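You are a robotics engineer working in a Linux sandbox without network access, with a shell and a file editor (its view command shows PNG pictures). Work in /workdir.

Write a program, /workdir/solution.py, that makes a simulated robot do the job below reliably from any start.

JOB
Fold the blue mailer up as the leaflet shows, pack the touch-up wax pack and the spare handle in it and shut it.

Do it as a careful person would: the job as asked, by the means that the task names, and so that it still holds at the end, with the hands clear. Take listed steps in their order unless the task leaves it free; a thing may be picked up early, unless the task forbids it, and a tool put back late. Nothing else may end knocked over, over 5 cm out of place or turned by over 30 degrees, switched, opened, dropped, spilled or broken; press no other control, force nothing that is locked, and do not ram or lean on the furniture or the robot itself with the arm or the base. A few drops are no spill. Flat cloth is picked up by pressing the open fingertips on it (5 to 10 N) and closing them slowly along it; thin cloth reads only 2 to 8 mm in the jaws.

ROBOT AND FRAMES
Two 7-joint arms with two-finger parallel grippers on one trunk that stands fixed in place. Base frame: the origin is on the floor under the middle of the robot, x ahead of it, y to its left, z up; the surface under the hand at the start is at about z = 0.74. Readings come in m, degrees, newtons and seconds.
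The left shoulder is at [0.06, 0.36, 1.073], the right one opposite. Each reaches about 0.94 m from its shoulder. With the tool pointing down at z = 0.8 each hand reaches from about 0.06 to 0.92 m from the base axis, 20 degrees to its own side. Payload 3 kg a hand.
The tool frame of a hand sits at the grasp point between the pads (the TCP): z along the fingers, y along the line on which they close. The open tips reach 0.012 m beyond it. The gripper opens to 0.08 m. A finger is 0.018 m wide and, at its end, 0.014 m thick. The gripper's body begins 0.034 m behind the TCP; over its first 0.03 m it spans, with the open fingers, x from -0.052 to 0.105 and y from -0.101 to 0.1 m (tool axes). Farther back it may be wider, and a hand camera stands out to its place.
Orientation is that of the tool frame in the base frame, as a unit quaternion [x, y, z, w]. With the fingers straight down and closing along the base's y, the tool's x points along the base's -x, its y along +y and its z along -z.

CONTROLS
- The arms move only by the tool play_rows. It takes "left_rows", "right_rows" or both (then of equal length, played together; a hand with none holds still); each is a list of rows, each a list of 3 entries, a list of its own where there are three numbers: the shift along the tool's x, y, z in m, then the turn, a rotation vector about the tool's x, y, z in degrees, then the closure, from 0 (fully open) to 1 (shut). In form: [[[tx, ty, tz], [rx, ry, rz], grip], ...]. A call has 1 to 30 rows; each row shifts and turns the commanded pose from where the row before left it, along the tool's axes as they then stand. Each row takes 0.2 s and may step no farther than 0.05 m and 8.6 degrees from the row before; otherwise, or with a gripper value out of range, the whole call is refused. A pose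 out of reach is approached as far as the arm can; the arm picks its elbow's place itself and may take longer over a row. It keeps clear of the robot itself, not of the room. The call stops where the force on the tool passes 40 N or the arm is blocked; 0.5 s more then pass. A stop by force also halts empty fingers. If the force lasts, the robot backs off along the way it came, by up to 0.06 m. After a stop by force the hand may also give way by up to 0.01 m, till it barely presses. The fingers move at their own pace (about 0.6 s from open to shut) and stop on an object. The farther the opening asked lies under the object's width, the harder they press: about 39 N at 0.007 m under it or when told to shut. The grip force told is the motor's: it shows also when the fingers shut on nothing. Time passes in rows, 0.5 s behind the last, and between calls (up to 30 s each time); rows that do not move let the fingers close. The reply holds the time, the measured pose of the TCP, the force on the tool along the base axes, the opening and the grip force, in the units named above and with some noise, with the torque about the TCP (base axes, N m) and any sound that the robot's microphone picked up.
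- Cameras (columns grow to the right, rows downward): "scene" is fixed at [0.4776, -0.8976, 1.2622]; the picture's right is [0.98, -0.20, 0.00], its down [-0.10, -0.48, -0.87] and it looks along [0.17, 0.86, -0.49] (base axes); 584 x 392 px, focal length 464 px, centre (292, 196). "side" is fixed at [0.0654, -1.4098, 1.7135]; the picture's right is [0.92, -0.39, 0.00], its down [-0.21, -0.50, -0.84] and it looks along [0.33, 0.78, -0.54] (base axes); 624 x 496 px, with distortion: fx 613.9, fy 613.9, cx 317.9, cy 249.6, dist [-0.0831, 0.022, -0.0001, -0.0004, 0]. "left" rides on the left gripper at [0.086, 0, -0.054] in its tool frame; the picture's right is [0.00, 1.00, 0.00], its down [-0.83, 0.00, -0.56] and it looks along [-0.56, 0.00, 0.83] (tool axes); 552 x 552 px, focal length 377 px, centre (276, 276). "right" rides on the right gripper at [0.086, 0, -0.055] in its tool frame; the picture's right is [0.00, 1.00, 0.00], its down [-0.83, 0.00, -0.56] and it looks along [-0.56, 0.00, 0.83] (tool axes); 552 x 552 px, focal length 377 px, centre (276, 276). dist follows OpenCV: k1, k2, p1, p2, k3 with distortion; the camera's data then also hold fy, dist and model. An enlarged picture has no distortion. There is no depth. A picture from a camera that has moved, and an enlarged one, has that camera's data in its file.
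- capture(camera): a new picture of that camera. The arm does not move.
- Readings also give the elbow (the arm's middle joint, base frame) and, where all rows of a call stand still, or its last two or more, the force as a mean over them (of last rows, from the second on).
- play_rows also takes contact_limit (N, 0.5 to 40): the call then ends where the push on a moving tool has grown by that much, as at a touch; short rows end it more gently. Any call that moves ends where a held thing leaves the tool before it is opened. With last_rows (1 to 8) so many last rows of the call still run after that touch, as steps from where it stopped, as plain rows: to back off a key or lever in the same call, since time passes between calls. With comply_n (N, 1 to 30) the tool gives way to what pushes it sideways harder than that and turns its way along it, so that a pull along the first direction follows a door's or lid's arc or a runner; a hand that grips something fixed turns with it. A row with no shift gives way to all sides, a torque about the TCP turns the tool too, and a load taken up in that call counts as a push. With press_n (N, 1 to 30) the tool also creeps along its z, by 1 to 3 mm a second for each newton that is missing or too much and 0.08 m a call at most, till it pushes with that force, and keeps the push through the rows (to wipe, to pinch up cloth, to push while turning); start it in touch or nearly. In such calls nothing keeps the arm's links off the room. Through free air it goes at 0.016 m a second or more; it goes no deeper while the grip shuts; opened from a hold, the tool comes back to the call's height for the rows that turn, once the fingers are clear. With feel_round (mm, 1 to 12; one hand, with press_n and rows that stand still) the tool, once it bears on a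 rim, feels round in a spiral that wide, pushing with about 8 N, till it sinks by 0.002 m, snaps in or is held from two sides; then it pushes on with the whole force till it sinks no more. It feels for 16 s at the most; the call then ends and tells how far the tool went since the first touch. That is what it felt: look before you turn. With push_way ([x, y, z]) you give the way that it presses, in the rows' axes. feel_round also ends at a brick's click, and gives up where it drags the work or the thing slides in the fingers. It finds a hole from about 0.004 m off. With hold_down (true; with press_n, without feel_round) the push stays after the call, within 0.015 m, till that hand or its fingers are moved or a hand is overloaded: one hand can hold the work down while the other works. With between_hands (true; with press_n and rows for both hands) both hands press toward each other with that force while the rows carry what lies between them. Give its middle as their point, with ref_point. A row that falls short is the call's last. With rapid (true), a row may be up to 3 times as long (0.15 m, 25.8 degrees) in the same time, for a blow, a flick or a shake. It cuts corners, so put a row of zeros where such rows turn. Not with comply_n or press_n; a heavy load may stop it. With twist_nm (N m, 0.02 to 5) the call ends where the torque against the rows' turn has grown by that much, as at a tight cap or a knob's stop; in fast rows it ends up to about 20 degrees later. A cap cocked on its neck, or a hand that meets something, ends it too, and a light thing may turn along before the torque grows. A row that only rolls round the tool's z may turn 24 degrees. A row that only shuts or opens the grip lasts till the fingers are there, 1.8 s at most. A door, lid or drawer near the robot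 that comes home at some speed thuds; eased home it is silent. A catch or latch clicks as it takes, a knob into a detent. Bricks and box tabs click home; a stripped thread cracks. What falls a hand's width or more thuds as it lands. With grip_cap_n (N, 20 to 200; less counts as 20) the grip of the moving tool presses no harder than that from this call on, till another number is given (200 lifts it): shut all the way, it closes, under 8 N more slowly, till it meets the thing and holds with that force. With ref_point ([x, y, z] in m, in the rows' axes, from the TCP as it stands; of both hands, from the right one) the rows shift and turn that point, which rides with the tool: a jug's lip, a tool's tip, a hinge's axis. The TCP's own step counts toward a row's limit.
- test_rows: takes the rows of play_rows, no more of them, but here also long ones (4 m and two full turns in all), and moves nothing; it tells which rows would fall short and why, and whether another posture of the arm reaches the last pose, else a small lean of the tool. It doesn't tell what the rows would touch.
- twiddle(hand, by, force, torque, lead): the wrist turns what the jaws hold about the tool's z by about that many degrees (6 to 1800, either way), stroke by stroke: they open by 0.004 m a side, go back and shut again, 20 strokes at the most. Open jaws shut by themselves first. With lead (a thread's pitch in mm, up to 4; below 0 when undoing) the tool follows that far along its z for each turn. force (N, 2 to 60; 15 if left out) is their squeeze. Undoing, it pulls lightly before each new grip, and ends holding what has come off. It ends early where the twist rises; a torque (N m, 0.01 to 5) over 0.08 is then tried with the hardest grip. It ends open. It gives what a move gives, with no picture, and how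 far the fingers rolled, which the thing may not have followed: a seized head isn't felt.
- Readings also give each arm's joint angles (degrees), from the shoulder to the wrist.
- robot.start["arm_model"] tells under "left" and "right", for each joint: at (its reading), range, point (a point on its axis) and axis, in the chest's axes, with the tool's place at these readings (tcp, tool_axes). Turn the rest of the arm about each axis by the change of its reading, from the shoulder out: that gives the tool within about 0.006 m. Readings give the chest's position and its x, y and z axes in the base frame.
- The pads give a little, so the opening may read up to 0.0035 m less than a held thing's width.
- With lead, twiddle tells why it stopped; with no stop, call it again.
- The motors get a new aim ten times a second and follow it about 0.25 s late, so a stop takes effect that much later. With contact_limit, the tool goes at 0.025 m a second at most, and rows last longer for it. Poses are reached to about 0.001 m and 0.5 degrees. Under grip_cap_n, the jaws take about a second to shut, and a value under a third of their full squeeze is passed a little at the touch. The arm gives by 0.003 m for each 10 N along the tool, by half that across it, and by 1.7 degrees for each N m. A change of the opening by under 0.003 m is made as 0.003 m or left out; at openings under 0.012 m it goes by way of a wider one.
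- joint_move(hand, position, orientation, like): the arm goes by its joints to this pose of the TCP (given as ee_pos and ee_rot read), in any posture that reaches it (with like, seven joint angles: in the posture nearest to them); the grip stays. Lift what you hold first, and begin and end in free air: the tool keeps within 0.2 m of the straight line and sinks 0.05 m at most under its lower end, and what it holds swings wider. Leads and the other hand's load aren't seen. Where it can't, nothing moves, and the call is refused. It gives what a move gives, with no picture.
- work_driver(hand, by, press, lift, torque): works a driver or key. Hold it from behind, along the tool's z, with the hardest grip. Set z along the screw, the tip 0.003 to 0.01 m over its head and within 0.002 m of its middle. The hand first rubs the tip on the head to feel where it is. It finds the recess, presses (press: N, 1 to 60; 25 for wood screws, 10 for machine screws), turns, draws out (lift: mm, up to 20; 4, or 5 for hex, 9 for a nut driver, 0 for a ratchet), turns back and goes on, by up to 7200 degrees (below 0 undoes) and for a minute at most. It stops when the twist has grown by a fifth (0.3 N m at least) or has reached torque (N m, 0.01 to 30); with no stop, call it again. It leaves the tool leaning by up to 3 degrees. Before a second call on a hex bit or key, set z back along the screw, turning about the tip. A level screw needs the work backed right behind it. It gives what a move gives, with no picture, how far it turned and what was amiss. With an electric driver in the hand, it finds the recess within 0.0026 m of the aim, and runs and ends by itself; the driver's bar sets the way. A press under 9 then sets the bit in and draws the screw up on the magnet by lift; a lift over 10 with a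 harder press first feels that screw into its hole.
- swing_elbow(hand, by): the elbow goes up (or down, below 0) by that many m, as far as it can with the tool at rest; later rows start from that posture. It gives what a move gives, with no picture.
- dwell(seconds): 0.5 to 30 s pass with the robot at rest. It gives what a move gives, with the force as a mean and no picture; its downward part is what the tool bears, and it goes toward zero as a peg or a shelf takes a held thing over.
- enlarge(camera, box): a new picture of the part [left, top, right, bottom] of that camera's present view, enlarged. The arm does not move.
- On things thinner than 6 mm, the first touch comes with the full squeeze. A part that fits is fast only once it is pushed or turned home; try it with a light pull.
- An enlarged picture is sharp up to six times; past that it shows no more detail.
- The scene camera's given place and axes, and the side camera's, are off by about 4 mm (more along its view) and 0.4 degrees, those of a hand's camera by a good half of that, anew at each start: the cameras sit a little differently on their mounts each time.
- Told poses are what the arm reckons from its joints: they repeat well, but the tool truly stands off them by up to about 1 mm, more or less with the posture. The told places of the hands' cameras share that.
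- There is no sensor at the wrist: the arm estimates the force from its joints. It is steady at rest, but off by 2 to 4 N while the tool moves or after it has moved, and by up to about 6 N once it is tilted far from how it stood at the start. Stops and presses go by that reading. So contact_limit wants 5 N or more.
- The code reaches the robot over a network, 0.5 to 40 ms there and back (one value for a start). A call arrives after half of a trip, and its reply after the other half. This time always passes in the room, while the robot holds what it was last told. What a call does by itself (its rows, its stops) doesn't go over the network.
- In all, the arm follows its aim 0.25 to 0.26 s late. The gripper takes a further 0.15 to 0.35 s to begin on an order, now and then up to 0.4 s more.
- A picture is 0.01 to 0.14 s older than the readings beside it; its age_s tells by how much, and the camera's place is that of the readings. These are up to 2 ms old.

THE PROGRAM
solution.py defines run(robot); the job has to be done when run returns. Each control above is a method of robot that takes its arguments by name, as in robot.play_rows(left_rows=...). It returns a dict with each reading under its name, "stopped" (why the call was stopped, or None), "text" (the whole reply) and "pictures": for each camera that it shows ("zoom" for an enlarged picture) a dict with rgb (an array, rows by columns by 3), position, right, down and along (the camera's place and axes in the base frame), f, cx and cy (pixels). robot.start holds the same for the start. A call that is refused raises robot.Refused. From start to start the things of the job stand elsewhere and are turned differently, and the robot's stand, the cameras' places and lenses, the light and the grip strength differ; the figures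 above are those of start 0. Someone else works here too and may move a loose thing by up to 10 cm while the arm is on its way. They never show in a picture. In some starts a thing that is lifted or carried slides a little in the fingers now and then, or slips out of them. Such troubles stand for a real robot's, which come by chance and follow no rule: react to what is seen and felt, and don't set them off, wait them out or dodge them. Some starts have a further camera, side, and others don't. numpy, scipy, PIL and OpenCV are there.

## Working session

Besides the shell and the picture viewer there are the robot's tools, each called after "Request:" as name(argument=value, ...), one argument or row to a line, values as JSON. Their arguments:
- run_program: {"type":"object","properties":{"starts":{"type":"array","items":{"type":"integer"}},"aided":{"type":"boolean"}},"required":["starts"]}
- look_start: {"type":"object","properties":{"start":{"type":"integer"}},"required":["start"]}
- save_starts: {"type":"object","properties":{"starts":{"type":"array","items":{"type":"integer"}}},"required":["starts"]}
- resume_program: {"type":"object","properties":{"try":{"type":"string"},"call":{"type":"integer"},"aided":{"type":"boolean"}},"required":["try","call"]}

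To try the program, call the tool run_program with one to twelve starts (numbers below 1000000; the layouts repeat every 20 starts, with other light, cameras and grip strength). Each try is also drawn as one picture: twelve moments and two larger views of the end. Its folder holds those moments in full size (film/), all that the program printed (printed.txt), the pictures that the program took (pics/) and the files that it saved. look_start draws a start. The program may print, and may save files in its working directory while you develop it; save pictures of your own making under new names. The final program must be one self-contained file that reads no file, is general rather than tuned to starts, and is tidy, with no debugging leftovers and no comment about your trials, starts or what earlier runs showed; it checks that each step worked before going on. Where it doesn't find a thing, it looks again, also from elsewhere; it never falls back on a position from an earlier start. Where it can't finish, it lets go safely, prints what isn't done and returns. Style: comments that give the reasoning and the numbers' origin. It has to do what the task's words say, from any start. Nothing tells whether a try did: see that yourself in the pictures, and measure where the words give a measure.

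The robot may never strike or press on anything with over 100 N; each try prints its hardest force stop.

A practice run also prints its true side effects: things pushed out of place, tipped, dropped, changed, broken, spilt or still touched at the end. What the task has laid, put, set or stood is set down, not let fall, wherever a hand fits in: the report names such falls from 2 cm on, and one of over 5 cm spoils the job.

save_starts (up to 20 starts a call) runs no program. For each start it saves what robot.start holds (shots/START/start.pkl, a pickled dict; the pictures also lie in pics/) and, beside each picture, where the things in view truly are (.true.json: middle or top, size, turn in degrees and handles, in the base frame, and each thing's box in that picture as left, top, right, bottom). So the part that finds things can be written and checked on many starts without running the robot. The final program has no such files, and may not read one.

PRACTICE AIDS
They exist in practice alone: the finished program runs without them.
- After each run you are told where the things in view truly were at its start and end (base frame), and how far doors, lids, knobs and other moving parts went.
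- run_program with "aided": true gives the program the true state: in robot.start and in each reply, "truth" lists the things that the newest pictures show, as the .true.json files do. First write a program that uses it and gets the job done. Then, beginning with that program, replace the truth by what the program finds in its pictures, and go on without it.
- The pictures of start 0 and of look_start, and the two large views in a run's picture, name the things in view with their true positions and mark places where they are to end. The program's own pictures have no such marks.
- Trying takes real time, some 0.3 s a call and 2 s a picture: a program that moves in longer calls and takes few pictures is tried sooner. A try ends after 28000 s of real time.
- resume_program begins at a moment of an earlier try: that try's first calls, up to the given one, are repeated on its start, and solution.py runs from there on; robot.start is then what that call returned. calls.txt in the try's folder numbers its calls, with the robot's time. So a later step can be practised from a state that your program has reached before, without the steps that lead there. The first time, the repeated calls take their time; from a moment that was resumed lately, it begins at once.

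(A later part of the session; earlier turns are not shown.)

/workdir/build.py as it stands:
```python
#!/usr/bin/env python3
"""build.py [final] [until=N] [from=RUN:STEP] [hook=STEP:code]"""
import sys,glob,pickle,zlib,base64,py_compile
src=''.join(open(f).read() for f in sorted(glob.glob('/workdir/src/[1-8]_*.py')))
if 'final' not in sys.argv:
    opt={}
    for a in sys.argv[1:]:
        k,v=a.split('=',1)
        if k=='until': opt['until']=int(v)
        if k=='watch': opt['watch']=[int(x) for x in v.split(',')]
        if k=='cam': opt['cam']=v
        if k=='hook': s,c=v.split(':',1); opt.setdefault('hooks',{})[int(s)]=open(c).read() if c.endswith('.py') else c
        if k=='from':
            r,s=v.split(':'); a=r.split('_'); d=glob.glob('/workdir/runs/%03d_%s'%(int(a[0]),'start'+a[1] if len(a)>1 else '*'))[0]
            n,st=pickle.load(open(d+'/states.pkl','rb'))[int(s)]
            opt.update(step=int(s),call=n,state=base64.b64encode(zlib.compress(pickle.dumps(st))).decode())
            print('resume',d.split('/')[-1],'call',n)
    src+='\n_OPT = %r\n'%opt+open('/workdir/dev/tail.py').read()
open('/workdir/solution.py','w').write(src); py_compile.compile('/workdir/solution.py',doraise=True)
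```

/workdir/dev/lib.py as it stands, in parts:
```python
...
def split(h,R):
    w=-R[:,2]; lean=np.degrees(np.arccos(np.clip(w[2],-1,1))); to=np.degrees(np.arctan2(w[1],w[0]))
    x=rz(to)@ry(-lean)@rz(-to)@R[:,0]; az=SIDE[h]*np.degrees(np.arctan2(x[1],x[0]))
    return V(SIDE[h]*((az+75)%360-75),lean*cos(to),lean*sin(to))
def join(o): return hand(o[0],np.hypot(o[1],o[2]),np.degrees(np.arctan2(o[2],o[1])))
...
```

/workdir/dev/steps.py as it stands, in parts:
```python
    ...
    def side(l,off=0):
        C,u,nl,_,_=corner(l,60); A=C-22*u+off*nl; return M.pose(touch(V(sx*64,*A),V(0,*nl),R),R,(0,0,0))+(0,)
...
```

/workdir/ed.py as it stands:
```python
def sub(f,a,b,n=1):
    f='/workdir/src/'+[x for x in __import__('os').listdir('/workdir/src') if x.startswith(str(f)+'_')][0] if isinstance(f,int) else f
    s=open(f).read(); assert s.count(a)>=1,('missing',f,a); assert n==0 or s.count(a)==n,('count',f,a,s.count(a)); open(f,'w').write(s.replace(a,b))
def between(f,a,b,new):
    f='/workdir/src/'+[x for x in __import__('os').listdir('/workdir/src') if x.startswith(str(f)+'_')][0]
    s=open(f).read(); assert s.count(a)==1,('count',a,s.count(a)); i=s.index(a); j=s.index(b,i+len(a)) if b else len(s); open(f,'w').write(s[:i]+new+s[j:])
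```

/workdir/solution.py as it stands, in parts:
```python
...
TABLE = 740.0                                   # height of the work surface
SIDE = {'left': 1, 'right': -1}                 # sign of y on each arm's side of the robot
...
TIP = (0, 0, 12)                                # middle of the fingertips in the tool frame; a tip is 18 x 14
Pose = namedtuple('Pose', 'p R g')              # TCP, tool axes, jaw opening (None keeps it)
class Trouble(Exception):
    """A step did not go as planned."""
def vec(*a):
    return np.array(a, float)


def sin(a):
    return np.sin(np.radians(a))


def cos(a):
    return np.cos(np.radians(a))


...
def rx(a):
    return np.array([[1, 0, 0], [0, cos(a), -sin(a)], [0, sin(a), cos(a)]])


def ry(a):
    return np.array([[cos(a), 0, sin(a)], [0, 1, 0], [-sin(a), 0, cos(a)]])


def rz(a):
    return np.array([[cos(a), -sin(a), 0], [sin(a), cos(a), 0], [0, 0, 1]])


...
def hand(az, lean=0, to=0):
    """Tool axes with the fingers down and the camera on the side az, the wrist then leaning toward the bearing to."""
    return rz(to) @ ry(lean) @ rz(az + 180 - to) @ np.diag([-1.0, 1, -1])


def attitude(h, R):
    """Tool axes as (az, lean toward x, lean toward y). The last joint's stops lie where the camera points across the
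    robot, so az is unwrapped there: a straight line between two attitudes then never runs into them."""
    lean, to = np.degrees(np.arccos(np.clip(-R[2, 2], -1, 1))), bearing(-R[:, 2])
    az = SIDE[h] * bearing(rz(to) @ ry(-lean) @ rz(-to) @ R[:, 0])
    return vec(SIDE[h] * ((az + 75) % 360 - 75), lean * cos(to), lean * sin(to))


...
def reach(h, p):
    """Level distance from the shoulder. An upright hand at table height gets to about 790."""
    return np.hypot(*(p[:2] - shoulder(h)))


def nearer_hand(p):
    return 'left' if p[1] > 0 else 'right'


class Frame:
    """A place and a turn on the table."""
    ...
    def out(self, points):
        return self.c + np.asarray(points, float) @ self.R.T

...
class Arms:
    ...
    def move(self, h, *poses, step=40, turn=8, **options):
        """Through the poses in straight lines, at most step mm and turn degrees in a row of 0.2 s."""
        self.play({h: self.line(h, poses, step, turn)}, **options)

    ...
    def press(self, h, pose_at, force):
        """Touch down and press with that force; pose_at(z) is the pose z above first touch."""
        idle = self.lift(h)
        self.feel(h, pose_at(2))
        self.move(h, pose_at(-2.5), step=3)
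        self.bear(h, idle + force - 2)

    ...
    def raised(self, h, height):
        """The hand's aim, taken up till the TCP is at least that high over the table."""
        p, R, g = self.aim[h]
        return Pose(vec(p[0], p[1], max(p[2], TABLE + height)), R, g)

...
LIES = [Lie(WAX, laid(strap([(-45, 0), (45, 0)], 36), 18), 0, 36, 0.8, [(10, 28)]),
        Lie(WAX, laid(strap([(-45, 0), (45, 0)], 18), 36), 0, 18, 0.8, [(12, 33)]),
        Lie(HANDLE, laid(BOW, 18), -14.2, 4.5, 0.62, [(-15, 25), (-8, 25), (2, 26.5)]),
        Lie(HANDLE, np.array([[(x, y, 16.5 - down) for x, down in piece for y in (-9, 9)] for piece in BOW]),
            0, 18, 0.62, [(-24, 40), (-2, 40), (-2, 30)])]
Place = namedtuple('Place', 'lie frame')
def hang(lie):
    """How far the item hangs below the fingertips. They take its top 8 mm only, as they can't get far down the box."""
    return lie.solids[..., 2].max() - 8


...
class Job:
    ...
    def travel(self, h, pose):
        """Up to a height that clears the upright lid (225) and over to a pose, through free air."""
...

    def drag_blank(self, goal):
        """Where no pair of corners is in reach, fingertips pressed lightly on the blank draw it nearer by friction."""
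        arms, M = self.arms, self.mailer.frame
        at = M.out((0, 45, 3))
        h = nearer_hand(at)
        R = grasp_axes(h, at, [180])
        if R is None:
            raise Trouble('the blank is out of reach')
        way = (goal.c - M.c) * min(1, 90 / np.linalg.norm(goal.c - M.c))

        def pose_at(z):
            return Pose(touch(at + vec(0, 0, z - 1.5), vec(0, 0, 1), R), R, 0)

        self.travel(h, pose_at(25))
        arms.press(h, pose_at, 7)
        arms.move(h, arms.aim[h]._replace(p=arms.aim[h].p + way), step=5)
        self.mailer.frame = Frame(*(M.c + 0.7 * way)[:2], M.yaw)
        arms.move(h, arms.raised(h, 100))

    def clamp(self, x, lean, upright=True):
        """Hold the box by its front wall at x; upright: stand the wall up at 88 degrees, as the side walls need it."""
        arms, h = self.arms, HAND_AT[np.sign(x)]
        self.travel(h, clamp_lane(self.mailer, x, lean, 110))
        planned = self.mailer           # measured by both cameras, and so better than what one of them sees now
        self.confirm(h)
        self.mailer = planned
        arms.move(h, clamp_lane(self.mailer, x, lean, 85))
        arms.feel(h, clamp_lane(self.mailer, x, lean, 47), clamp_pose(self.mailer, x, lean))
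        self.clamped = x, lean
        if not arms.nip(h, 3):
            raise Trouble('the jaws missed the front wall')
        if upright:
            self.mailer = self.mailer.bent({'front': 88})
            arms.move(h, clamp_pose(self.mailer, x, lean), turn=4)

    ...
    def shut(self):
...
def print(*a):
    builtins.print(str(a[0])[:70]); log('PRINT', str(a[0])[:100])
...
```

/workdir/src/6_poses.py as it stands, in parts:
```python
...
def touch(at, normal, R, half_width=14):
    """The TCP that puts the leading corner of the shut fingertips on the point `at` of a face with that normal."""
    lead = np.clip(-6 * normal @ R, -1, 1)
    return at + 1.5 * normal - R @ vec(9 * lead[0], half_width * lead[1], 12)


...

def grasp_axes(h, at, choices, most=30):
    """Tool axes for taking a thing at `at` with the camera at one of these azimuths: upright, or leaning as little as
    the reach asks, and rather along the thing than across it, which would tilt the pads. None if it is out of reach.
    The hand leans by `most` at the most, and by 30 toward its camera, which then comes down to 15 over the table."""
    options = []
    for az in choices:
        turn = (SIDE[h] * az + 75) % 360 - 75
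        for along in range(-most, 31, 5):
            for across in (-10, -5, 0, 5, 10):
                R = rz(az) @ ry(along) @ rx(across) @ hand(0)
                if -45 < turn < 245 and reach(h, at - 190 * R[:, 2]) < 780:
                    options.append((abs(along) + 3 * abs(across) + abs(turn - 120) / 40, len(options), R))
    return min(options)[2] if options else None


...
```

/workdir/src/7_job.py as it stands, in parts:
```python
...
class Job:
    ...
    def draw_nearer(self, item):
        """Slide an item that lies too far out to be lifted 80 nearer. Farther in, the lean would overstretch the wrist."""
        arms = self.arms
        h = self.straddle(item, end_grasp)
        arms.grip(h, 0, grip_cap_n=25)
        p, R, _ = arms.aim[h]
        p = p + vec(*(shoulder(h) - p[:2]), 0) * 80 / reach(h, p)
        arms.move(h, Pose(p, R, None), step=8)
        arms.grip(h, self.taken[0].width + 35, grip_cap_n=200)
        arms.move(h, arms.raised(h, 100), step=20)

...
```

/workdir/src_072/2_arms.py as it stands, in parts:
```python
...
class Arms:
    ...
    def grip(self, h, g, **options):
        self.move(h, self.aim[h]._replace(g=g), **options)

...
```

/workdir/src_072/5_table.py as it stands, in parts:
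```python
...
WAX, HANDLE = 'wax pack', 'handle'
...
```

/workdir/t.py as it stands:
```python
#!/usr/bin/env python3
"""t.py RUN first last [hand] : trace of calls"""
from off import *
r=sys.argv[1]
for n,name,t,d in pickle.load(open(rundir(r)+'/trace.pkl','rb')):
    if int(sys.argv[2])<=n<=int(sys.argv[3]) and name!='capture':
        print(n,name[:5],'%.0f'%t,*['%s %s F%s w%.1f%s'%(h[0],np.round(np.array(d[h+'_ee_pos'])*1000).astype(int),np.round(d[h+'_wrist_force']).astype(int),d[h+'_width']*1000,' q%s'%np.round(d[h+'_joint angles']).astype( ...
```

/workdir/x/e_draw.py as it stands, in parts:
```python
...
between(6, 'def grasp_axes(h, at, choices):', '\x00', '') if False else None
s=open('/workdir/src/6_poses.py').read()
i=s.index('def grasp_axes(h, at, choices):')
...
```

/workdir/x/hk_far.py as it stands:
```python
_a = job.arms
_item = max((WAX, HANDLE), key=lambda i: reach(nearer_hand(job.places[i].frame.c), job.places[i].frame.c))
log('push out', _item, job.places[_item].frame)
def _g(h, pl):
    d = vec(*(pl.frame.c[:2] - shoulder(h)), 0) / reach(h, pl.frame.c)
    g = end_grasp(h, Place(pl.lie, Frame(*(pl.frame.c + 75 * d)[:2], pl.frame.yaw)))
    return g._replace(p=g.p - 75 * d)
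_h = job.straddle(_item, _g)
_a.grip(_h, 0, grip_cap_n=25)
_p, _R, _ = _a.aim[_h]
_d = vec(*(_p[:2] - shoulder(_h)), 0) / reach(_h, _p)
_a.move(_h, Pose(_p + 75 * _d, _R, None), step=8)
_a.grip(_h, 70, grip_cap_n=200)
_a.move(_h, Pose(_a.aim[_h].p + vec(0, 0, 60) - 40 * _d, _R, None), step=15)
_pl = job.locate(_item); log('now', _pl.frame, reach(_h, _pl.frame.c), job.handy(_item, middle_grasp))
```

Request:
run_program(
  starts=[35,28,39],
  aided=true,
)

```text
start 35: the program ran to its end; ended at 42 s after 34 calls; force stops 0; side effects: none; picture: runs/073_start35/film.png
truly, at the start (base frame, m): blue mailer middle [0.694, -0.038, 0.741], turned 135.0 degrees; touch-up wax pack middle [0.878, -0.341, 0.749], turned 117.0 degrees; blue mailer inside top [0.691, -0.04, 0.743], turned 135.0 degrees; spare handle middle [0.771, 0.381, 0.749], turned 7.0 degrees; blue mailer left lid wing middle [0.65, -0.23, 0.741], turned to 0.0 degrees (shut 90.0, open 0.0); blue mailer left back ear middle [0.716, -0.177, 0.741], turned to 0.0 degrees (shut 90.0, open 0.0); blue mailer lid middle [0.576, -0.157, 0.741], turned to -0.0 degrees (shut 90.0, open 0.0); blue mailer tuck flap middle [0.52, -0.213, 0.741], turned to -0.0 degrees (shut 90.0, open 0.0); blue mailer back wall middle [0.634, -0.098, 0.741], turned to -0.0 degrees (shut 90.0, open 0.0); blue mailer left outer wall middle [0.782, -0.125, 0.741], turned to -0.0 degrees (shut 90.0, open 0.0); blue mailer left wall top middle [0.806, -0.149, 0.741], turned to 0.0 degrees (shut 90.0, open 0.0); blue mailer left inner wall middle [0.83, -0.172, 0.741], turned to 0.0 degrees (shut 90.0, open 0.0); blue mailer right front ear middle [0.672, 0.102, 0.741], turned to -0.0 degrees (shut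 90.0, open 0.0); blue mailer right lid wing middle [0.502, -0.083, 0.741], turned to 0.0 degrees (shut 90.0, open 0.0); blue mailer right inner wall middle [0.558, 0.097, 0.741], turned to 0.0 degrees (shut 90.0, open 0.0); blue mailer right wall top middle [0.582, 0.074, 0.741], turned to 0.0 degrees (shut 90.0, open 0.0)
truly, at the end (base frame, m): blue mailer middle [0.694, -0.038, 0.741], turned 135.0 degrees; touch-up wax pack middle [0.878, -0.341, 0.749], turned 117.0 degrees; blue mailer inside top [0.691, -0.04, 0.743], turned 135.0 degrees; spare handle middle [0.771, 0.381, 0.749], turned 7.0 degrees; blue mailer left inner wall middle [0.83, -0.172, 0.741], turned to 0.0 degrees (shut 90.0, open 0.0); blue mailer left wall top middle [0.806, -0.149, 0.741], turned to 0.0 degrees (shut 90.0, open 0.0); blue mailer left back ear middle [0.716, -0.177, 0.741], turned to 0.0 degrees (shut 90.0, open 0.0); blue mailer left outer wall middle [0.782, -0.125, 0.741], turned to -0.0 degrees (shut 90.0, open 0.0); blue mailer left lid wing middle [0.65, -0.23, 0.741], turned to 0.0 degrees (shut 90.0, open 0.0); blue mailer left front ear middle [0.833, -0.059, 0.741], turned to -0.0 degrees (shut 90.0, open 0.0); blue mailer right front ear middle [0.672, 0.102, 0.741], turned to -0.0 degrees (shut 90.0, open 0.0); blue mailer back wall middle [0.634, -0.098, 0.741], turned to -0.0 degrees (shut 90.0, open 0.0); blue mailer front wall middle [0.753, 0.022, 0.741], turned to 0.0 degrees (shut 90.0, open 0.0); blue mailer lid middle [0.576, -0.157, 0.741], turned to -0.0 degrees (shut 90.0, open 0.0); blue mailer right outer wall middle [0.606, 0.05, 0.741], turned to -0.0 degrees (shut 90.0, open 0.0); blue mailer right wall top middle [0.582, 0.074, 0.741], turned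 to 0.0 degrees (shut 90.0, open 0.0)
truly, parts that move: blue mailer left lid wing turns from 90 (shut) to 0 (open) degrees: 0 at the start, 0 to 0 on the way, 0 at the end; blue mailer left back ear turns from 90 (shut) to 0 (open) degrees: 0 at the start, 0 to 0 on the way, 0 at the end; blue mailer lid turns from 90 (shut) to 0 (open) degrees: -0 at the start, -0 to -0 on the way, -0 at the end; blue mailer tuck flap turns from 90 (shut) to 0 (open) degrees: -0 at the start, -0 to -0 on the way, -0 at the end; blue mailer back wall turns from 90 (shut) to 0 (open) degrees: -0 at the start, -0 to -0 on the way, -0 at the end; blue mailer left outer wall turns from 90 (shut) to 0 (open) degrees: -0 at the start, -0 to -0 on the way, -0 at the end; blue mailer left wall top turns from 90 (shut) to 0 (open) degrees: 0 at the start, 0 to 0 on the way, 0 at the end; blue mailer left inner wall turns from 90 (shut) to 0 (open) degrees: 0 at the start, 0 to 0 on the way, 0 at the end
Not done: setting the wax pack aside, setting the handle aside, foldin

start 28: the program ran to its end; ended at 49 s after 33 calls; force stops 0; side effects: spare pull is still touched; picture: runs/073_start28/film.png
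truly, at the start (base frame, m): blue mailer middle [0.679, 0.167, 0.741], turned 136.0 degrees; touch-up wax pack middle [0.68, -0.315, 0.749], turned 66.0 degrees; blue mailer inside top [0.677, 0.164, 0.743], turned 136.0 degrees; spare handle middle [0.838, 0.312, 0.749], turned -75.0 degrees; blue mailer tuck flap middle [0.508, -0.01, 0.741], turned to -0.0 degrees (shut 90.0, open 0.0); blue mailer left lid wing middle [0.637, -0.026, 0.741], turned to 0.0 degrees (shut 90.0, open 0.0); blue mailer lid middle [0.563, 0.047, 0.741], turned to -0.0 degrees (shut 90.0, open 0.0); blue mailer right inner wall middle [0.542, 0.3, 0.741], turned to 0.0 degrees (shut 90.0, open 0.0); blue mailer right wall top middle [0.566, 0.277, 0.741], turned to 0.0 degrees (shut 90.0, open 0.0); blue mailer right front ear middle [0.656, 0.306, 0.741], turned to -0.0 degrees (shut 90.0, open 0.0); blue mailer right outer wall middle [0.59, 0.253, 0.741], turned to -0.0 degrees (shut 90.0, open 0.0); blue mailer right lid wing middle [0.488, 0.119, 0.741], turned to -0.0 degrees (shut 90.0, open 0.0); blue mailer left back ear middle [0.703, 0.028, 0.741], turned to 0.0 degrees (shut 90.0, open 0.0); blue mailer back wall middle [0.62, 0.106, 0.741], turned to -0.0 degrees (shut 90.0, open 0.0); blue mailer right back ear middle [0.54, 0.187, 0.741], turned to 0.0 degrees (shut 90.0, open 0.0); blue mailer front wall middle [0.738, 0.227, 0.741], turned to 0.0 degrees (shut 90.0, open 0.0)
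truly, at the end (base frame, m): blue mailer middle [0.679, 0.167, 0.741], turned 136.0 degrees; touch-up wax pack middle [0.68, -0.315, 0.749], turned 66.0 degrees; blue mailer inside top [0.677, 0.164, 0.743], turned 136.0 degrees; spare handle middle [0.877, 0.315, 0.749], turned -46.0 degrees; blue mailer front wall middle [0.738, 0.227, 0.741], turned to 0.0 degrees (shut 90.0, open 0.0); blue mailer right front ear middle [0.656, 0.306, 0.741], turned to -0.0 degrees (shut 90.0, open 0.0); blue mailer left front ear middle [0.819, 0.148, 0.741], turned to -0.0 degrees (shut 90.0, open 0.0); blue mailer right outer wall middle [0.59, 0.253, 0.741], turned to -0.0 degrees (shut 90.0, open 0.0); blue mailer right wall top middle [0.566, 0.277, 0.741], turned to 0.0 degrees (shut 90.0, open 0.0); blue mailer left lid wing middle [0.637, -0.026, 0.741], turned to 0.0 degrees (shut 90.0, open 0.0); blue mailer left outer wall middle [0.768, 0.081, 0.741], turned to -0.0 degrees (shut 90.0, open 0.0); blue mailer right inner wall middle [0.542, 0.3, 0.741], turned to 0.0 degrees (shut 90.0, open 0.0); blue mailer left back ear middle [0.703, 0.028, 0.741], turned to 0.0 degrees (shut 90.0, open 0.0); blue mailer left wall top middle [0.793, 0.057, 0.741], turned to 0.0 degrees (shut 90.0, open 0.0); blue mailer left inner wall middle [0.816, 0.034, 0.741], turned to 0.0 degrees (shut 90.0, open 0.0); blue mailer back wall middle [0.62, 0.106, 0.741], turned to -0.0 degrees (shut 90.0, open 0.0)
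truly, parts that move: blue mailer tuck flap turns from 90 (shut) to 0 (open) degrees: -0 at the start, -0 to -0 on the way, -0 at the end; blue mailer left lid wing turns from 90 (shut) to 0 (open) degrees: 0 at the start, 0 to 0 on the way, 0 at the end; blue mailer lid turns from 90 (shut) to 0 (open) degrees: -0 at the start, -0 to -0 on the way, -0 at the end; blue mailer right inner wall turns from 90 (shut) to 0 (open) degrees: 0 at the start, 0 to 0 on the way, 0 at the end; blue mailer right wall top turns from 90 (shut) to 0 (open) degrees: 0 at the start, 0 to 0 on the way, 0 at the end; blue mailer right front ear turns from 90 (shut) to 0 (open) degrees: -0 at the start, -0 to -0 on the way, -0 at the end; blue mailer right outer wall turns from 90 (shut) to 0 (open) degrees: -0 at the start, -0 to -0 on the way, -0 at the end; blue mailer right lid wing turns from 90 (shut) to 0 (open) degrees: -0 at the start, -0 to -0 on the way, -0 at the end
Not done: setting the wax pack aside, setting the handle aside, foldin

start 39: the program ran to its end; ended at 264 s after 182 calls; force stops 0; side effects: none; picture: runs/073_start39/film.png
truly, at the start (base frame, m): blue mailer middle [0.681, -0.153, 0.741], turned 5.0 degrees; touch-up wax pack middle [0.759, -0.361, 0.749], turned -13.0 degrees; blue mailer inside top [0.681, -0.149, 0.743], turned 5.0 degrees; spare handle middle [0.811, 0.333, 0.749], turned 105.0 degrees; blue mailer left front ear middle [0.576, -0.246, 0.741], turned to -0.0 degrees (shut 90.0, open 0.0); blue mailer front wall middle [0.689, -0.237, 0.741], turned to 0.0 degrees (shut 90.0, open 0.0); blue mailer left outer wall middle [0.558, -0.165, 0.741], turned to -0.0 degrees (shut 90.0, open 0.0); blue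 mailer left wall top middle [0.524, -0.168, 0.741], turned to -0.0 degrees (shut 90.0, open 0.0); blue mailer left inner wall middle [0.491, -0.171, 0.741], turned to -0.0 degrees (shut 90.0, open 0.0); blue mailer tuck flap middle [0.658, 0.093, 0.741], turned to -0.0 degrees (shut 90.0, open 0.0); blue mailer right front ear middle [0.802, -0.225, 0.741], turned to -0.0 degrees (shut 90.0, open 0.0); blue mailer left lid wing middle [0.561, 0.004, 0.741], turned to 0.0 degrees (shut 90.0, open 0.0); blue mailer lid middle [0.665, 0.014, 0.741], turned to -0.0 degrees (shut 90.0, open 0.0); blue mailer left back ear middle [0.56, -0.081, 0.741], turned to 0.0 degrees (shut 90.0, open 0.0); blue mailer right lid wing middle [0.769, 0.024, 0.741], turned to 0.0 degrees (shut 90.0, open 0.0); blue mailer back wall middle [0.673, -0.069, 0.741], turned to -0.0 degrees (shut 90.0, open 0.0)
truly, at the end (base frame, m): blue mailer middle [0.527, -0.06, 0.742], turned 3.0 degrees; touch-up wax pack middle [0.718, -0.41, 0.749], turned 0.0 degrees; blue mailer inside top [0.527, -0.056, 0.743], turned 3.0 degrees; spare handle middle [0.785, 0.411, 0.749], turned -179.0 degrees; blue mailer left front ear middle [0.417, -0.127, 0.77], turned to 0.0 degrees (shut 90.0, open 0.0); blue mailer front wall middle [0.53, -0.121, 0.771], turned to 74.8 degrees (shut 90.0, open 0.0); blue mailer tuck flap middle [0.514, 0.187, 0.742], turned to -0.0 degrees (shut 90.0, open 0.0); blue mailer lid middle [0.518, 0.108, 0.742], turned to 0.0 degrees (shut 90.0, open 0.0); blue mailer left lid wing middle [0.414, 0.102, 0.742], turned to 0.0 degrees (shut 90.0, open 0.0); blue mailer right front ear middle [0.644, -0.115, 0.77], turned to 0.0 degrees (shut 90.0, open 0.0); blue mailer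 left outer wall middle [0.403, -0.066, 0.741], turned to -1.4 degrees (shut 90.0, open 0.0); blue mailer right lid wing middle [0.622, 0.114, 0.742], turned to 0.1 degrees (shut 90.0, open 0.0); blue mailer left wall top middle [0.369, -0.068, 0.74], turned to -0.0 degrees (shut 90.0, open 0.0); blue mailer back wall middle [0.522, 0.025, 0.742], turned to -0.0 degrees (shut 90.0, open 0.0); blue mailer left back ear middle [0.409, 0.017, 0.742], turned to 0.0 degrees (shut 90.0, open 0.0); blue mailer left inner wall middle [0.336, -0.07, 0.739], turned to -0.0 degrees (shut 90.0, open 0.0)
truly, parts that move: blue mailer left front ear turns from 90 (shut) to 0 (open) degrees: -0 at the start, -0 to -0 on the way, 0 at the end; blue mailer front wall turns from 90 (shut) to 0 (open) degrees: 0 at the start, 0 to 132.9 on the way, 74.8 at the end; blue mailer left outer wall turns from 90 (shut) to 0 (open) degrees: -0 at the start, -1.5 to -0 on the way, -1.4 at the end; blue mailer left wall top turns from 90 (shut) to 0 (open) degrees: -0 at the start, -0 to -0 on the way, -0 at the end; blue mailer left inner wall turns from 90 (shut) to 0 (open) degrees: -0 at the start, -0 to -0 on the way, -0 at the end; blue mailer tuck flap turns from 90 (shut) to 0 (open) degrees: -0 at the start, -0 to -0 on the way, -0 at the end; blue mailer right front ear turns from 90 (shut) to 0 (open) degrees: -0 at the start, -0 to -0 on the way, 0 at the end; blue mailer left lid wing turns from 90 (shut) to 0 (open) degrees: 0 at the start, 0 to 0 on the way, 0 at the end
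```

```bash
cd /workdir; for s in 35 28 39; do echo "--- $s"; ./L 73_$s 70 | cut -c1-260 | grep -v "pack 1 (\|handle 3 ("; done
```

```text
--- 35
/workdir/runs/073_start35
== 0 finding the blank  #0 t=0 peak=0
  v0,1,2,3,4,5 wax pack 0 (878.0 -340.7 118.4) 0.97 ([0.878, -0.341, 0.749], 117.0)
  v0,1,2,3,4,5 handle 2 (770.6 381.0 6.7) 0.91 ([0.771, 0.381, 0.749], 7.0)
  edge 488.86893052992554 {'left': array([ 1.2,  2. ,  3.8, -1.7, -1.7,  1.7]), 'right': array([ 0.6,  2.8, -3.1,  0. ,  1.6,  1.7])} (693.5 -37.0 135.2) err[0.8 -0.0 -0.1]
== 1 setting the wax pack aside  #23 t=28 peak=3
push out wax pack (878.0 -340.7 118.4)
  v6 wax pack 0 (876.3 -338.5 117.1) 0.99 ([0.878, -0.341, 0.749], 117.0)
  v7 wax pack 0 (876.4 -338.7 117.1) 1.00 ([0.878, -0.341, 0.749], 117.0)
  STOP #34 stopped in row 5 (right hand): the force on the tool changed by as much as was asked; the  [-0.4  0.1  0.6] [-0.5  0.5  2.3]
PRINT Not done: setting the wax pack aside, setting the handle aside, folding the front wall, starting the
END #34 t=42 peak=2 cpu=5
--- 28
/workdir/runs/073_start28
== 0 finding the blank  #0 t=0 peak=0
  v0,1,2,3,4,5 wax pack 0 (680.1 -315.0 66.2) 0.98 ([0.68, -0.315, 0.749], 66.0)
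  v0,1,2,3,4,5 handle 2 (837.7 312.2 -75.3) 0.88 ([0.838, 0.312, 0.749], -75.0)
  edge 538.0023800000042 {'left': array([-1.1, -1.1, -1.3, -3.2,  0.5, -2.5]), 'right': array([ 2.1,  1.5,  2.2,  2.2, -1.6,  4.6])} (679.0 167.3 135.7) err[0.3 -0.1 -0.3]
== 1 setting the wax pack aside  #23 t=28 peak=4
push out handle (837.7 312.2 -75.3)
  v6 handle 2 (837.9 313.7 -75.0) 0.97 ([0.838, 0.312, 0.749], -75.0)
  #33 left hand out of reach, approached as far as the arm can: row 2 (row 2: joint 2, 7 at its end (1 is at the shoulder); short by 0.009 m and 0.0 degrees) [0.839, 0.375, 0.759] [-51.6, 98.6, 74.6, 74.9, -77.7, 41.2, -208.9] [0.715, -0.095, 1.023] [13.7, 32.
PRINT Not done: setting the wax pack aside, setting the handle aside, folding the front wall, starting the
END #33 t=49 peak=2 cpu=4
--- 39
/workdir/runs/073_start39
== 0 finding the blank  #0 t=0 peak=0
  v0,1,2,3,4,5 wax pack 0 (760.0 -362.0 166.6) 0.95 ([0.759, -0.361, 0.749], -13.0)
  v0,1,2,3,4,5 handle 2 (810.3 330.2 105.2) 0.82 ([0.811, 0.333, 0.749], 105.0)
  edge 488.4916175423975 {'left': array([ 0.6,  3.1, -3.7,  0.3,  1.9,  0.9]), 'right': array([-1. ,  0.5,  1.1, -0.3,  2.3,  1.2])} (680.7 -153.6 5.5) err[-0.4 -0.6 0.1]
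== 1 setting the wax pack aside  #24 t=28 peak=2
push out handle (810.3 330.2 105.2)
  v6 handle 2 (811.0 332.2 105.2) 0.91 ([0.811, 0.333, 0.749], 105.0)
  v7,8,9,10 handle 2 (884.9 333.9 105.6) 0.87 ([0.885, 0.336, 0.749], 105.0)
now (884.9 333.9 105.6) 825.3204669933823 False
  v11 wax pack 0 (760.2 -361.5 167.3) 0.99 ([0.759, -0.361, 0.749], -13.0)
== 2 setting the handle aside  #66 t=91 peak=3
  v12 handle 2 (885.1 335.4 105.4) 0.92 ([0.885, 0.336, 0.749], 105.0)
  v13,14,15,16 handle 2 (806.2 331.5 105.6) 0.86 ([0.807, 0.333, 0.749], 106.0)
  v17 handle 2 (807.2 332.5 105.4) 0.88 ([0.807, 0.333, 0.749], 106.0)
== 3 folding the front wall  #109 t=150 peak=2
  v18,19 0.96 0s (680.6 -153.8 5.4) err[-0.4 -0.7 0.0]
blank (680.6 -153.8 5.4)
expected (617.6 -153.8 5.4)
  v20,21 0.95 0s (626.9 -152.5 4.9) err[-0.9 -0.8 0.2]
blank now (626.9 -152.5 4.9)
  v22,23 0.95 0s (626.9 -152.5 4.9) err[-0.9 -0.9 0.2]
  v26,27 0.94 0s (525.0 -61.4 3.2) err[-1.1 -1.4 0.1]
  v28 0.94 0s (525.0 -61.6 3.3) err[-1.1 -1.5 0.1]
  v29 0.95 0s (525.1 -61.5 3.3) err[-1.0 -1.5 0.2]
  v30,31 0.92 1s (526.1 -60.3 3.1) err[-0.9 -0.3 -0.0] F74
== 4 starting the back wall  #182 t=264 peak=18
END #182 t=264 peak=0 cpu=8
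```

```bash
cd /workdir; python3 - <<'EOF'
s=open('/workdir/src/6_poses.py').read()
i=s.index('def grasp_axes(h, at, choices, most=30):')
s=s[:i]+'''def grasp_pose(h, at, choices, g, most=30):
    """The jaws, g apart, round the point `at` with the camera at one of these azimuths: upright, or leaning as little
    as the reach asks, and rather along the thing than across it, which would tilt the pads. None if it is out of reach.
    The hand leans by `most` at the most, and by 30 toward its camera, which then comes down to 15 over the table."""
    options = []
    for az in choices:
        turn = (SIDE[h] * az + 75) % 360 - 75
        for along in range(-most, 31, 5):
            for across in (-10, -5, 0, 5, 10):
                R = rz(az) @ ry(along) @ rx(across) @ hand(0)
                # An outstretched arm can't help the last joint out by swinging its elbow, so that has less range.
                if -45 - min(along, 0) / 2 < turn < 245 and reach(h, at - 190 * R[:, 2]) < 780:
                    options.append((abs(along) + 3 * abs(across) + abs(turn - 120) / 40, len(options), R))
    if not options:
        return None
    R = min(options)[2]
    lowest = at[2] - abs(R[2, :2]) @ (9, g / 2 + 14)            # a corner of a fingertip; it must stay off the table
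    return Pose(at + vec(0, 0, max(0, TABLE + 1.5 - lowest)) - R @ vec(*TIP), R, g)


def middle_grasp(h, place, choices=(0, 180)):
    """The pose for lifting an item, or None. choices are the camera's azimuths in the item's frame."""
    lie, frame = place
    return grasp_pose(h, frame.out((0, lie.grip, hang(lie))), np.add(choices, frame.yaw), lie.width + 20)


def box_grasp(h, place):
    """For the box the hand must be upright, so that the item hangs level, and the bow of a lying handle must point away
    from the robot once the camera is on the arm's side."""
    pose = middle_grasp(h, place, (90 - 90 * SIDE[h],) if place.lie.grip else (0, 180))
    return pose if pose and pose.R[2, 2] < -0.999 else None


def end_grasp(h, place):
    """The pose that reaches farthest, or None: a pinch of the item's near end, leaning by up to 45 degrees.
    If need be the hand stands askew by up to 30 degrees; the item then turns as the jaws shut."""
    lie, frame = place
    corners = lie.solids.reshape(-1, 3)
    x, y, _ = corners[corners[:, 0] > corners[:, 0].max() - 1].mean(0)
    at = min(frame.out([(s * (x - 7), y, hang(lie)) for s in (1, -1)]), key=lambda p: reach(h, p))
    poses = (grasp_pose(h, at, frame.yaw + vec(askew, -askew, 180 + askew, 180 - askew), lie.width + 35, 45)
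             for askew in (0, 15, 30))
    return next(filter(None, poses), None)


'''
open('/workdir/src/6_poses.py','w').write(s)
from ed import *
between(7,'    def drag_blank(','    def clamp(self','''    def drag_blank(self, goal):
        """Where no pair of corners is in reach, fingertips pressed lightly on the blank draw it nearer by friction.
        It follows them by about 0.6 of their way."""
        arms, M = self.arms, self.mailer.frame
        at = M.out((0, 45, 3))
        h = nearer_hand(at)
        pose = grasp_pose(h, at, [180], 0)
        if pose is None:
            raise Trouble('the blank is out of reach')
        way = (goal.c - M.c) * min(1, 90 / np.linalg.norm(goal.c - M.c))

        def pose_at(z):
            return pose._replace(p=touch(at + vec(0, 0, z - 1.5), vec(0, 0, 1), pose.R))

        self.travel(h, pose_at(25))
        arms.press(h, pose_at, 7)
        arms.move(h, arms.aim[h]._replace(p=arms.aim[h].p + way), step=5)
        self.mailer.frame = Frame(*(M.c + 0.6 * way)[:2], M.yaw)
        arms.move(h, arms.raised(h, 100))

''')
EOF
grep -n "grasp_axes" src/*.py; ./build.py final; python3 - <<'EOF'
import sys; sys.path.insert(0,'/workdir')
import solution as S, numpy as np
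rng=np.random.default_rng(0)
L={14:(2,910,211,156),15:(0,878,-341,117),8:(2,838,312,-75),4:(2,811,152,-1),7:(0,832,-311,129),19:(2,811,333,105),17:(2,777,221,-84),18:(0,806,-450,116)}
for k,(li,x,y,yaw) in L.items():
    n=m=e=0
    pl=S.Place(S.LIES[li],S.Frame(x,y,yaw)); h=S.nearer_hand(pl.frame.c); g=S.middle_grasp(h,pl)
    for _ in range(60):
        a=rng.uniform(0,360); r=rng.uniform(60,100)
        pl=S.Place(S.LIES[li],S.Frame(x+r*S.cos(a),y+r*S.sin(a),yaw+rng.uniform(-20,20))); h=S.nearer_hand(pl.frame.c)
        n+=1; m+=S.middle_grasp(h,pl) is not None; e+=S.end_grasp(h,pl) is not None
    print(k,round(m/n,2),round(e/n,2), np.round(S.attitude(h,g.R)), np.round((g.p+g.R@S.vec(*S.TIP))[2]-740,1))
EOF
./build.py until=3 hook=1:x/hk_far.py
```

```text
14 0.45 1.0 [156. -27.  12.] 10.0
15 0.57 0.97 [-62. -14.  15.] 10.0
8 0.85 0.97 [105.  -0.  -0.] 10.0
4 1.0 1.0 [179.  -5.   0.] 10.0
7 0.92 1.0 [-51.  -0.  -0.] 10.0
19 0.8 1.0 [105.  -0.  -0.] 10.0
17 1.0 1.0 [96. -0. -0.] 10.0
18 0.98 1.0 [-64.  -0.  -0.] 10.0
```

Request:
run_program(
  starts=[35,28],
  aided=true,
)

```text
start 35: the program ran to its end; ended at 167 s after 121 calls; force stops 0; side effects: none; picture: runs/074_start35/film.png
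truly, at the start (base frame, m): blue mailer middle [0.694, -0.038, 0.741], turned 135.0 degrees; touch-up wax pack middle [0.878, -0.341, 0.749], turned 117.0 degrees; blue mailer inside top [0.691, -0.04, 0.743], turned 135.0 degrees; spare handle middle [0.771, 0.381, 0.749], turned 7.0 degrees; blue mailer left lid wing middle [0.65, -0.23, 0.741], turned to 0.0 degrees (shut 90.0, open 0.0); blue mailer left back ear middle [0.716, -0.177, 0.741], turned to 0.0 degrees (shut 90.0, open 0.0); blue mailer lid middle [0.576, -0.157, 0.741], turned to -0.0 degrees (shut 90.0, open 0.0); blue mailer tuck flap middle [0.52, -0.213, 0.741], turned to -0.0 degrees (shut 90.0, open 0.0); blue mailer back wall middle [0.634, -0.098, 0.741], turned to -0.0 degrees (shut 90.0, open 0.0); blue mailer left outer wall middle [0.782, -0.125, 0.741], turned to -0.0 degrees (shut 90.0, open 0.0); blue mailer left wall top middle [0.806, -0.149, 0.741], turned to 0.0 degrees (shut 90.0, open 0.0); blue mailer left inner wall middle [0.83, -0.172, 0.741], turned to 0.0 degrees (shut 90.0, open 0.0); blue mailer right front ear middle [0.672, 0.102, 0.741], turned to -0.0 degrees (shut 90.0, open 0.0); blue mailer right lid wing middle [0.502, -0.083, 0.741], turned to 0.0 degrees (shut 90.0, open 0.0); blue mailer right inner wall middle [0.558, 0.097, 0.741], turned to 0.0 degrees (shut 90.0, open 0.0); blue mailer right wall top middle [0.582, 0.074, 0.741], turned to 0.0 degrees (shut 90.0, open 0.0)
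truly, at the end (base frame, m): blue mailer middle [0.694, -0.038, 0.741], turned 135.0 degrees; touch-up wax pack middle [0.943, -0.357, 0.749], turned 80.0 degrees; blue mailer inside top [0.691, -0.04, 0.743], turned 135.0 degrees; spare handle middle [0.771, 0.381, 0.749], turned 7.0 degrees; blue mailer right inner wall middle [0.558, 0.097, 0.741], turned to 0.0 degrees (shut 90.0, open 0.0); blue mailer right wall top middle [0.582, 0.074, 0.741], turned to 0.0 degrees (shut 90.0, open 0.0); blue mailer left lid wing middle [0.65, -0.23, 0.741], turned to 0.0 degrees (shut 90.0, open 0.0); blue mailer right front ear middle [0.672, 0.102, 0.741], turned to -0.0 degrees (shut 90.0, open 0.0); blue mailer right outer wall middle [0.606, 0.05, 0.741], turned to -0.0 degrees (shut 90.0, open 0.0); blue mailer tuck flap middle [0.52, -0.213, 0.741], turned to -0.0 degrees (shut 90.0, open 0.0); blue mailer lid middle [0.576, -0.157, 0.741], turned to -0.0 degrees (shut 90.0, open 0.0); blue mailer left back ear middle [0.716, -0.177, 0.741], turned to 0.0 degrees (shut 90.0, open 0.0); blue mailer right back ear middle [0.555, -0.017, 0.741], turned to 0.0 degrees (shut 90.0, open 0.0); blue mailer front wall middle [0.753, 0.022, 0.741], turned to 0.0 degrees (shut 90.0, open 0.0); blue mailer back wall middle [0.634, -0.098, 0.741], turned to -0.0 degrees (shut 90.0, open 0.0); blue mailer right lid wing middle [0.502, -0.083, 0.741], turned to 0.0 degrees (shut 90.0, open 0.0)
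truly, parts that move: blue mailer left lid wing turns from 90 (shut) to 0 (open) degrees: 0 at the start, 0 to 0 on the way, 0 at the end; blue mailer left back ear turns from 90 (shut) to 0 (open) degrees: 0 at the start, 0 to 0 on the way, 0 at the end; blue mailer lid turns from 90 (shut) to 0 (open) degrees: -0 at the start, -0 to -0 on the way, -0 at the end; blue mailer tuck flap turns from 90 (shut) to 0 (open) degrees: -0 at the start, -0 to -0 on the way, -0 at the end; blue mailer back wall turns from 90 (shut) to 0 (open) degrees: -0 at the start, -0 to -0 on the way, -0 at the end; blue mailer left outer wall turns from 90 (shut) to 0 (open) degrees: -0 at the start, -0 to -0 on the way, -0 at the end; blue mailer left wall top turns from 90 (shut) to 0 (open) degrees: 0 at the start, 0 to 0 on the way, 0 at the end; blue mailer left inner wall turns from 90 (shut) to 0 (open) degrees: 0 at the start, 0 to 0 on the way, 0 at the end
setting the wax pack aside: the wax pack is out of reach
setting the wax pack aside: the wax pack is out of reach
setting the wax pack aside: the wax pack is out of reach
setting the wax pack aside: the wax pack is out of reach
setting the wax pack aside: the wax pack is out of reach
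Not done: setting the wax pack aside, setting the handle aside, foldin

start 28: the program ran to its end; ended at 197 s after 140 calls; force stops 0; side effects: none; picture: runs/074_start28/film.png
truly, at the start (base frame, m): blue mailer middle [0.679, 0.167, 0.741], turned 136.0 degrees; touch-up wax pack middle [0.68, -0.315, 0.749], turned 66.0 degrees; blue mailer inside top [0.677, 0.164, 0.743], turned 136.0 degrees; spare handle middle [0.838, 0.312, 0.749], turned -75.0 degrees; blue mailer tuck flap middle [0.508, -0.01, 0.741], turned to -0.0 degrees (shut 90.0, open 0.0); blue mailer left lid wing middle [0.637, -0.026, 0.741], turned to 0.0 degrees (shut 90.0, open 0.0); blue mailer lid middle [0.563, 0.047, 0.741], turned to -0.0 degrees (shut 90.0, open 0.0); blue mailer right inner wall middle [0.542, 0.3, 0.741], turned to 0.0 degrees (shut 90.0, open 0.0); blue mailer right wall top middle [0.566, 0.277, 0.741], turned to 0.0 degrees (shut 90.0, open 0.0); blue mailer right front ear middle [0.656, 0.306, 0.741], turned to -0.0 degrees (shut 90.0, open 0.0); blue mailer right outer wall middle [0.59, 0.253, 0.741], turned to -0.0 degrees (shut 90.0, open 0.0); blue mailer right lid wing middle [0.488, 0.119, 0.741], turned to -0.0 degrees (shut 90.0, open 0.0); blue mailer left back ear middle [0.703, 0.028, 0.741], turned to 0.0 degrees (shut 90.0, open 0.0); blue mailer back wall middle [0.62, 0.106, 0.741], turned to -0.0 degrees (shut 90.0, open 0.0); blue mailer right back ear middle [0.54, 0.187, 0.741], turned to 0.0 degrees (shut 90.0, open 0.0); blue mailer front wall middle [0.738, 0.227, 0.741], turned to 0.0 degrees (shut 90.0, open 0.0)
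truly, at the end (base frame, m): blue mailer middle [0.679, 0.167, 0.741], turned 136.0 degrees; touch-up wax pack middle [0.719, -0.414, 0.749], turned -1.0 degrees; blue mailer inside top [0.677, 0.164, 0.743], turned 136.0 degrees; spare handle middle [0.785, 0.41, 0.749], turned -2.0 degrees; blue mailer right front ear middle [0.656, 0.306, 0.741], turned to -0.0 degrees (shut 90.0, open 0.0); blue mailer front wall middle [0.738, 0.227, 0.741], turned to 0.0 degrees (shut 90.0, open 0.0); blue mailer right outer wall middle [0.59, 0.253, 0.741], turned to -0.0 degrees (shut 90.0, open 0.0); blue mailer right wall top middle [0.566, 0.277, 0.741], turned to 0.0 degrees (shut 90.0, open 0.0); blue mailer left front ear middle [0.819, 0.148, 0.741], turned to -0.0 degrees (shut 90.0, open 0.0); blue mailer right inner wall middle [0.542, 0.3, 0.741], turned to 0.0 degrees (shut 90.0, open 0.0); blue mailer left outer wall middle [0.768, 0.081, 0.741], turned to -0.0 degrees (shut 90.0, open 0.0); blue mailer right back ear middle [0.54, 0.187, 0.741], turned to 0.0 degrees (shut 90.0, open 0.0); blue mailer back wall middle [0.62, 0.106, 0.741], turned to -0.0 degrees (shut 90.0, open 0.0); blue mailer left wall top middle [0.793, 0.057, 0.741], turned to 0.0 degrees (shut 90.0, open 0.0); blue mailer left lid wing middle [0.637, -0.026, 0.741], turned to 0.0 degrees (shut 90.0, open 0.0); blue mailer tuck flap middle [0.508, -0.01, 0.741], turned to -0.0 degrees (shut 90.0, open 0.0)
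truly, parts that move: blue mailer tuck flap turns from 90 (shut) to 0 (open) degrees: -0 at the start, -0 to -0 on the way, -0 at the end; blue mailer left lid wing turns from 90 (shut) to 0 (open) degrees: 0 at the start, 0 to 0 on the way, 0 at the end; blue mailer lid turns from 90 (shut) to 0 (open) degrees: -0 at the start, -0 to -0 on the way, -0 at the end; blue mailer right inner wall turns from 90 (shut) to 0 (open) degrees: 0 at the start, 0 to 0 on the way, 0 at the end; blue mailer right wall top turns from 90 (shut) to 0 (open) degrees: 0 at the start, 0 to 0 on the way, 0 at the end; blue mailer right front ear turns from 90 (shut) to 0 (open) degrees: -0 at the start, -0 to -0 on the way, -0 at the end; blue mailer right outer wall turns from 90 (shut) to 0 (open) degrees: -0 at the start, -0 to -0 on the way, -0 at the end; blue mailer right lid wing turns from 90 (shut) to 0 (open) degrees: -0 at the start, -0 to -0 on the way, -0 at the end
setting the handle aside: stopped in row 9 (left hand): the held thing
```

```bash
cd /workdir; for s in 35 28; do echo "--- $s"; ./L 74_$s 70 | cut -c1-200 | grep -v "pack 1 (\|handle 3 (" | tail -22; done; ./t.py 74_28 68 100 left
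```

```text
--- 35
/workdir/runs/074_start35
== 0 finding the blank  #0 t=0 peak=0
  v0,1,2,3,4,5 wax pack 0 (877.6 -340.4 118.2) 0.97 ([0.878, -0.341, 0.749], 117.0)
  v0,1,2,3,4,5 handle 2 (771.0 380.9 6.8) 0.91 ([0.771, 0.381, 0.749], 7.0)
  edge 488.94287021295776 {'left': array([ 1.4,  1.7,  3.7, -1.4, -1.3,  1.5]), 'right': array([ 0.5,  2.6, -3.1, -0.2,  1.3,  1. ])} (693.5 -37.1 135.2) err[0.7 -0.0 -0.1]
== 1 setting the wax pack aside  #22 t=26 peak=3
push out wax pack (877.6 -340.4 118.2)
  v6 wax pack 0 (876.9 -338.9 117.1) 0.99 ([0.878, -0.341, 0.749], 117.0)
  v7,8,9,10 wax pack 0 (943.8 -356.6 79.9) 0.98 ([0.943, -0.357, 0.749], 80.0)
now (943.8 -356.6 79.9) 883.8270136499361 False
PRINT setting the wax pack aside: the wax pack is out of reach
  v11,12,13,14 wax pack 0 (943.5 -356.8 80.1) 0.98 ([0.943, -0.357, 0.749], 80.0)
PRINT setting the wax pack aside: the wax pack is out of reach
  v15,16,17,18 wax pack 0 (943.7 -356.4 79.5) 0.97 ([0.943, -0.357, 0.749], 80.0)
PRINT setting the wax pack aside: the wax pack is out of reach
  v19,20,21,22 wax pack 0 (943.6 -356.5 79.1) 0.98 ([0.943, -0.357, 0.749], 80.0)
PRINT setting the wax pack aside: the wax pack is out of reach
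  v23,24,25,26 wax pack 0 (943.8 -356.8 79.7) 0.97 ([0.943, -0.357, 0.749], 80.0)
PRINT setting the wax pack aside: the wax pack is out of reach
PRINT Not done: setting the wax pack aside, setting the handle aside, folding the front wall, starting the
END #121 t=167 peak=4 cpu=7
--- 28
/workdir/runs/074_start28
== 0 finding the blank  #0 t=0 peak=0
  v0,1,2,3,4,5 wax pack 0 (680.0 -314.7 66.1) 0.98 ([0.68, -0.315, 0.749], 66.0)
  v0,1,2,3,4,5 handle 2 (837.8 312.1 -75.2) 0.88 ([0.838, 0.312, 0.749], -75.0)
  edge 537.8215040688083 {'left': array([-1. , -1.1, -1.3, -3.2,  0.8, -2.7]), 'right': array([ 1.8,  1.5,  2.3,  2.2, -2.1,  4.9])} (679.0 167.3 135.7) err[0.4 -0.1 -0.3]
== 1 setting the wax pack aside  #22 t=27 peak=4
push out handle (837.8 312.1 -75.2)
  v6 handle 2 (837.8 313.7 -75.2) 0.97 ([0.838, 0.312, 0.749], -75.0)
  v7,8,9,10 handle 2 (948.7 318.4 -44.0) 0.92 ([0.949, 0.32, 0.749], -44.0)
now (948.7 318.4 -44.0) 889.6619404892001 False
  v11 wax pack 0 (679.5 -314.9 66.4) 0.99 ([0.68, -0.315, 0.749], 66.0)
== 2 setting the handle aside  #66 t=92 peak=4
  v12 handle 2 (948.8 320.2 -44.3) 0.96 ([0.949, 0.32, 0.749], -44.0)
  v13,14,15,16 handle 2 (877.8 322.2 -38.6) 0.91 ([0.878, 0.323, 0.749], -38.0)
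  v17 handle 2 (878.9 323.2 -38.7) 0.95 ([0.878, 0.323, 0.749], -38.0)
  STOP #106 stopped in row 9 (left hand): the held thing left the tool; the commanded pose is now the  [ 0.2  1.  -1.4] [-0.7  0.9 -0.6]
PRINT setting the handle aside: stopped in row 9 (left hand): the held thing left the tool; the commanded 
  v18,19,20,21 handle 2 (824.6 370.8 -9.2) 0.89 ([0.824, 0.372, 0.749], -8.0)
  v22 handle 2 (825.2 372.4 -8.6) 0.93 ([0.824, 0.372, 0.749], -8.0)
== 3 folding the front wall  #140 t=197 peak=4
END #140 t=197 peak=0 cpu=8
68 play_ 97 l [884 381 824] F[0 0 1] w79.6
69 dwell 98 l [885 381 825] F[0 0 1] w79.6
71 play_ 99 l [881 386 822] F[-1  1  0] w79.6
72 play_ 100 l [880 388 821] F[0 2 0] w79.6
73 play_ 101 l [901 379 782] F[-1  1  1] w39.7
74 play_ 102 l [913 373 760] F[-2  2  1] w39.7
75 play_ 104 l [913 373 760] F[-2  2  0] w3.4
76 play_ 106 l [833 372 761] F[0 2 0] w3.4
77 play_ 108 l [833 372 761] F[0 2 0] w39.5
78 play_ 109 l [832 372 840] F[-1  2  1] w39.5
79 play_ 113 l [ 572  343 1120] F[ 1  1 -1] w79.4
80 play_ 114 l [ 573  340 1119] F[ 1  2 -2] w79.4
81 joint 115 l [ 573  340 1119] F[ 1  2 -1] w79.4
82 play_ 118 l [ 572  340 1119] F[ 0  2 -3] w79.4
83 joint 119 l [ 572  340 1119] F[ 1  2 -3] w79.4
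84 dwell 120 l [ 572  340 1119] F[ 1  2 -3] w79.4
86 dwell 121 l [ 572  340 1119] F[ 1  2 -3] w79.4
88 play_ 124 l [ 582  361 1082] F[0 2 0] w79.4
89 joint 126 l [ 583  360 1082] F[ 0  2 -1] w79.4
90 play_ 129 l [ 583  361 1082] F[-1  2 -1] w79.4
91 play_ 130 l [ 582  361 1082] F[-1  2 -1] w79.4
92 joint 131 l [ 583  361 1082] F[-1  2 -1] w79.4
93 dwell 132 l [ 583  361 1082] F[-1  2 -1] w79.4
95 dwell 133 l [ 583  361 1082] F[-1  2 -1] w79.4
97 play_ 138 l [852 325 829] F[-2  1  0] w79.4
98 dwell 138 l [852 325 829] F[-2  1  1] w79.4
100 play_ 140 l [853 326 829] F[-2  1  1] w79.4
```

```bash
cd /workdir; python3 - <<'EOF'
from ed import *
sub(6,'If need be the hand stands askew by up to 30 degrees; the item then turns as the jaws shut.','If need be the hand stands askew by up to 45 degrees too; the item then turns as the jaws shut.')
sub(6,'''lie.width + 35, 45)
             for askew in (0, 15, 30))''','''lie.width + 44, 45)
             for askew in (0, 15, 30, 45))''')
sub(7,'arms.grip(h, self.taken[0].width + 35, grip_cap_n=200)','arms.grip(h, self.taken[0].width + 44, grip_cap_n=200)')
s=open('/workdir/x/hk_far.py').read()
s="if abs(job.places[WAX].frame.c[0] - 878) < 10:\n"+''.join('    '+l+'\n' for l in s.split('\n'))
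open('/workdir/x/hk_far2.py','w').write(s)
EOF
./build.py until=3 hook=1:x/hk_far2.py
```

```text
(no output)
```

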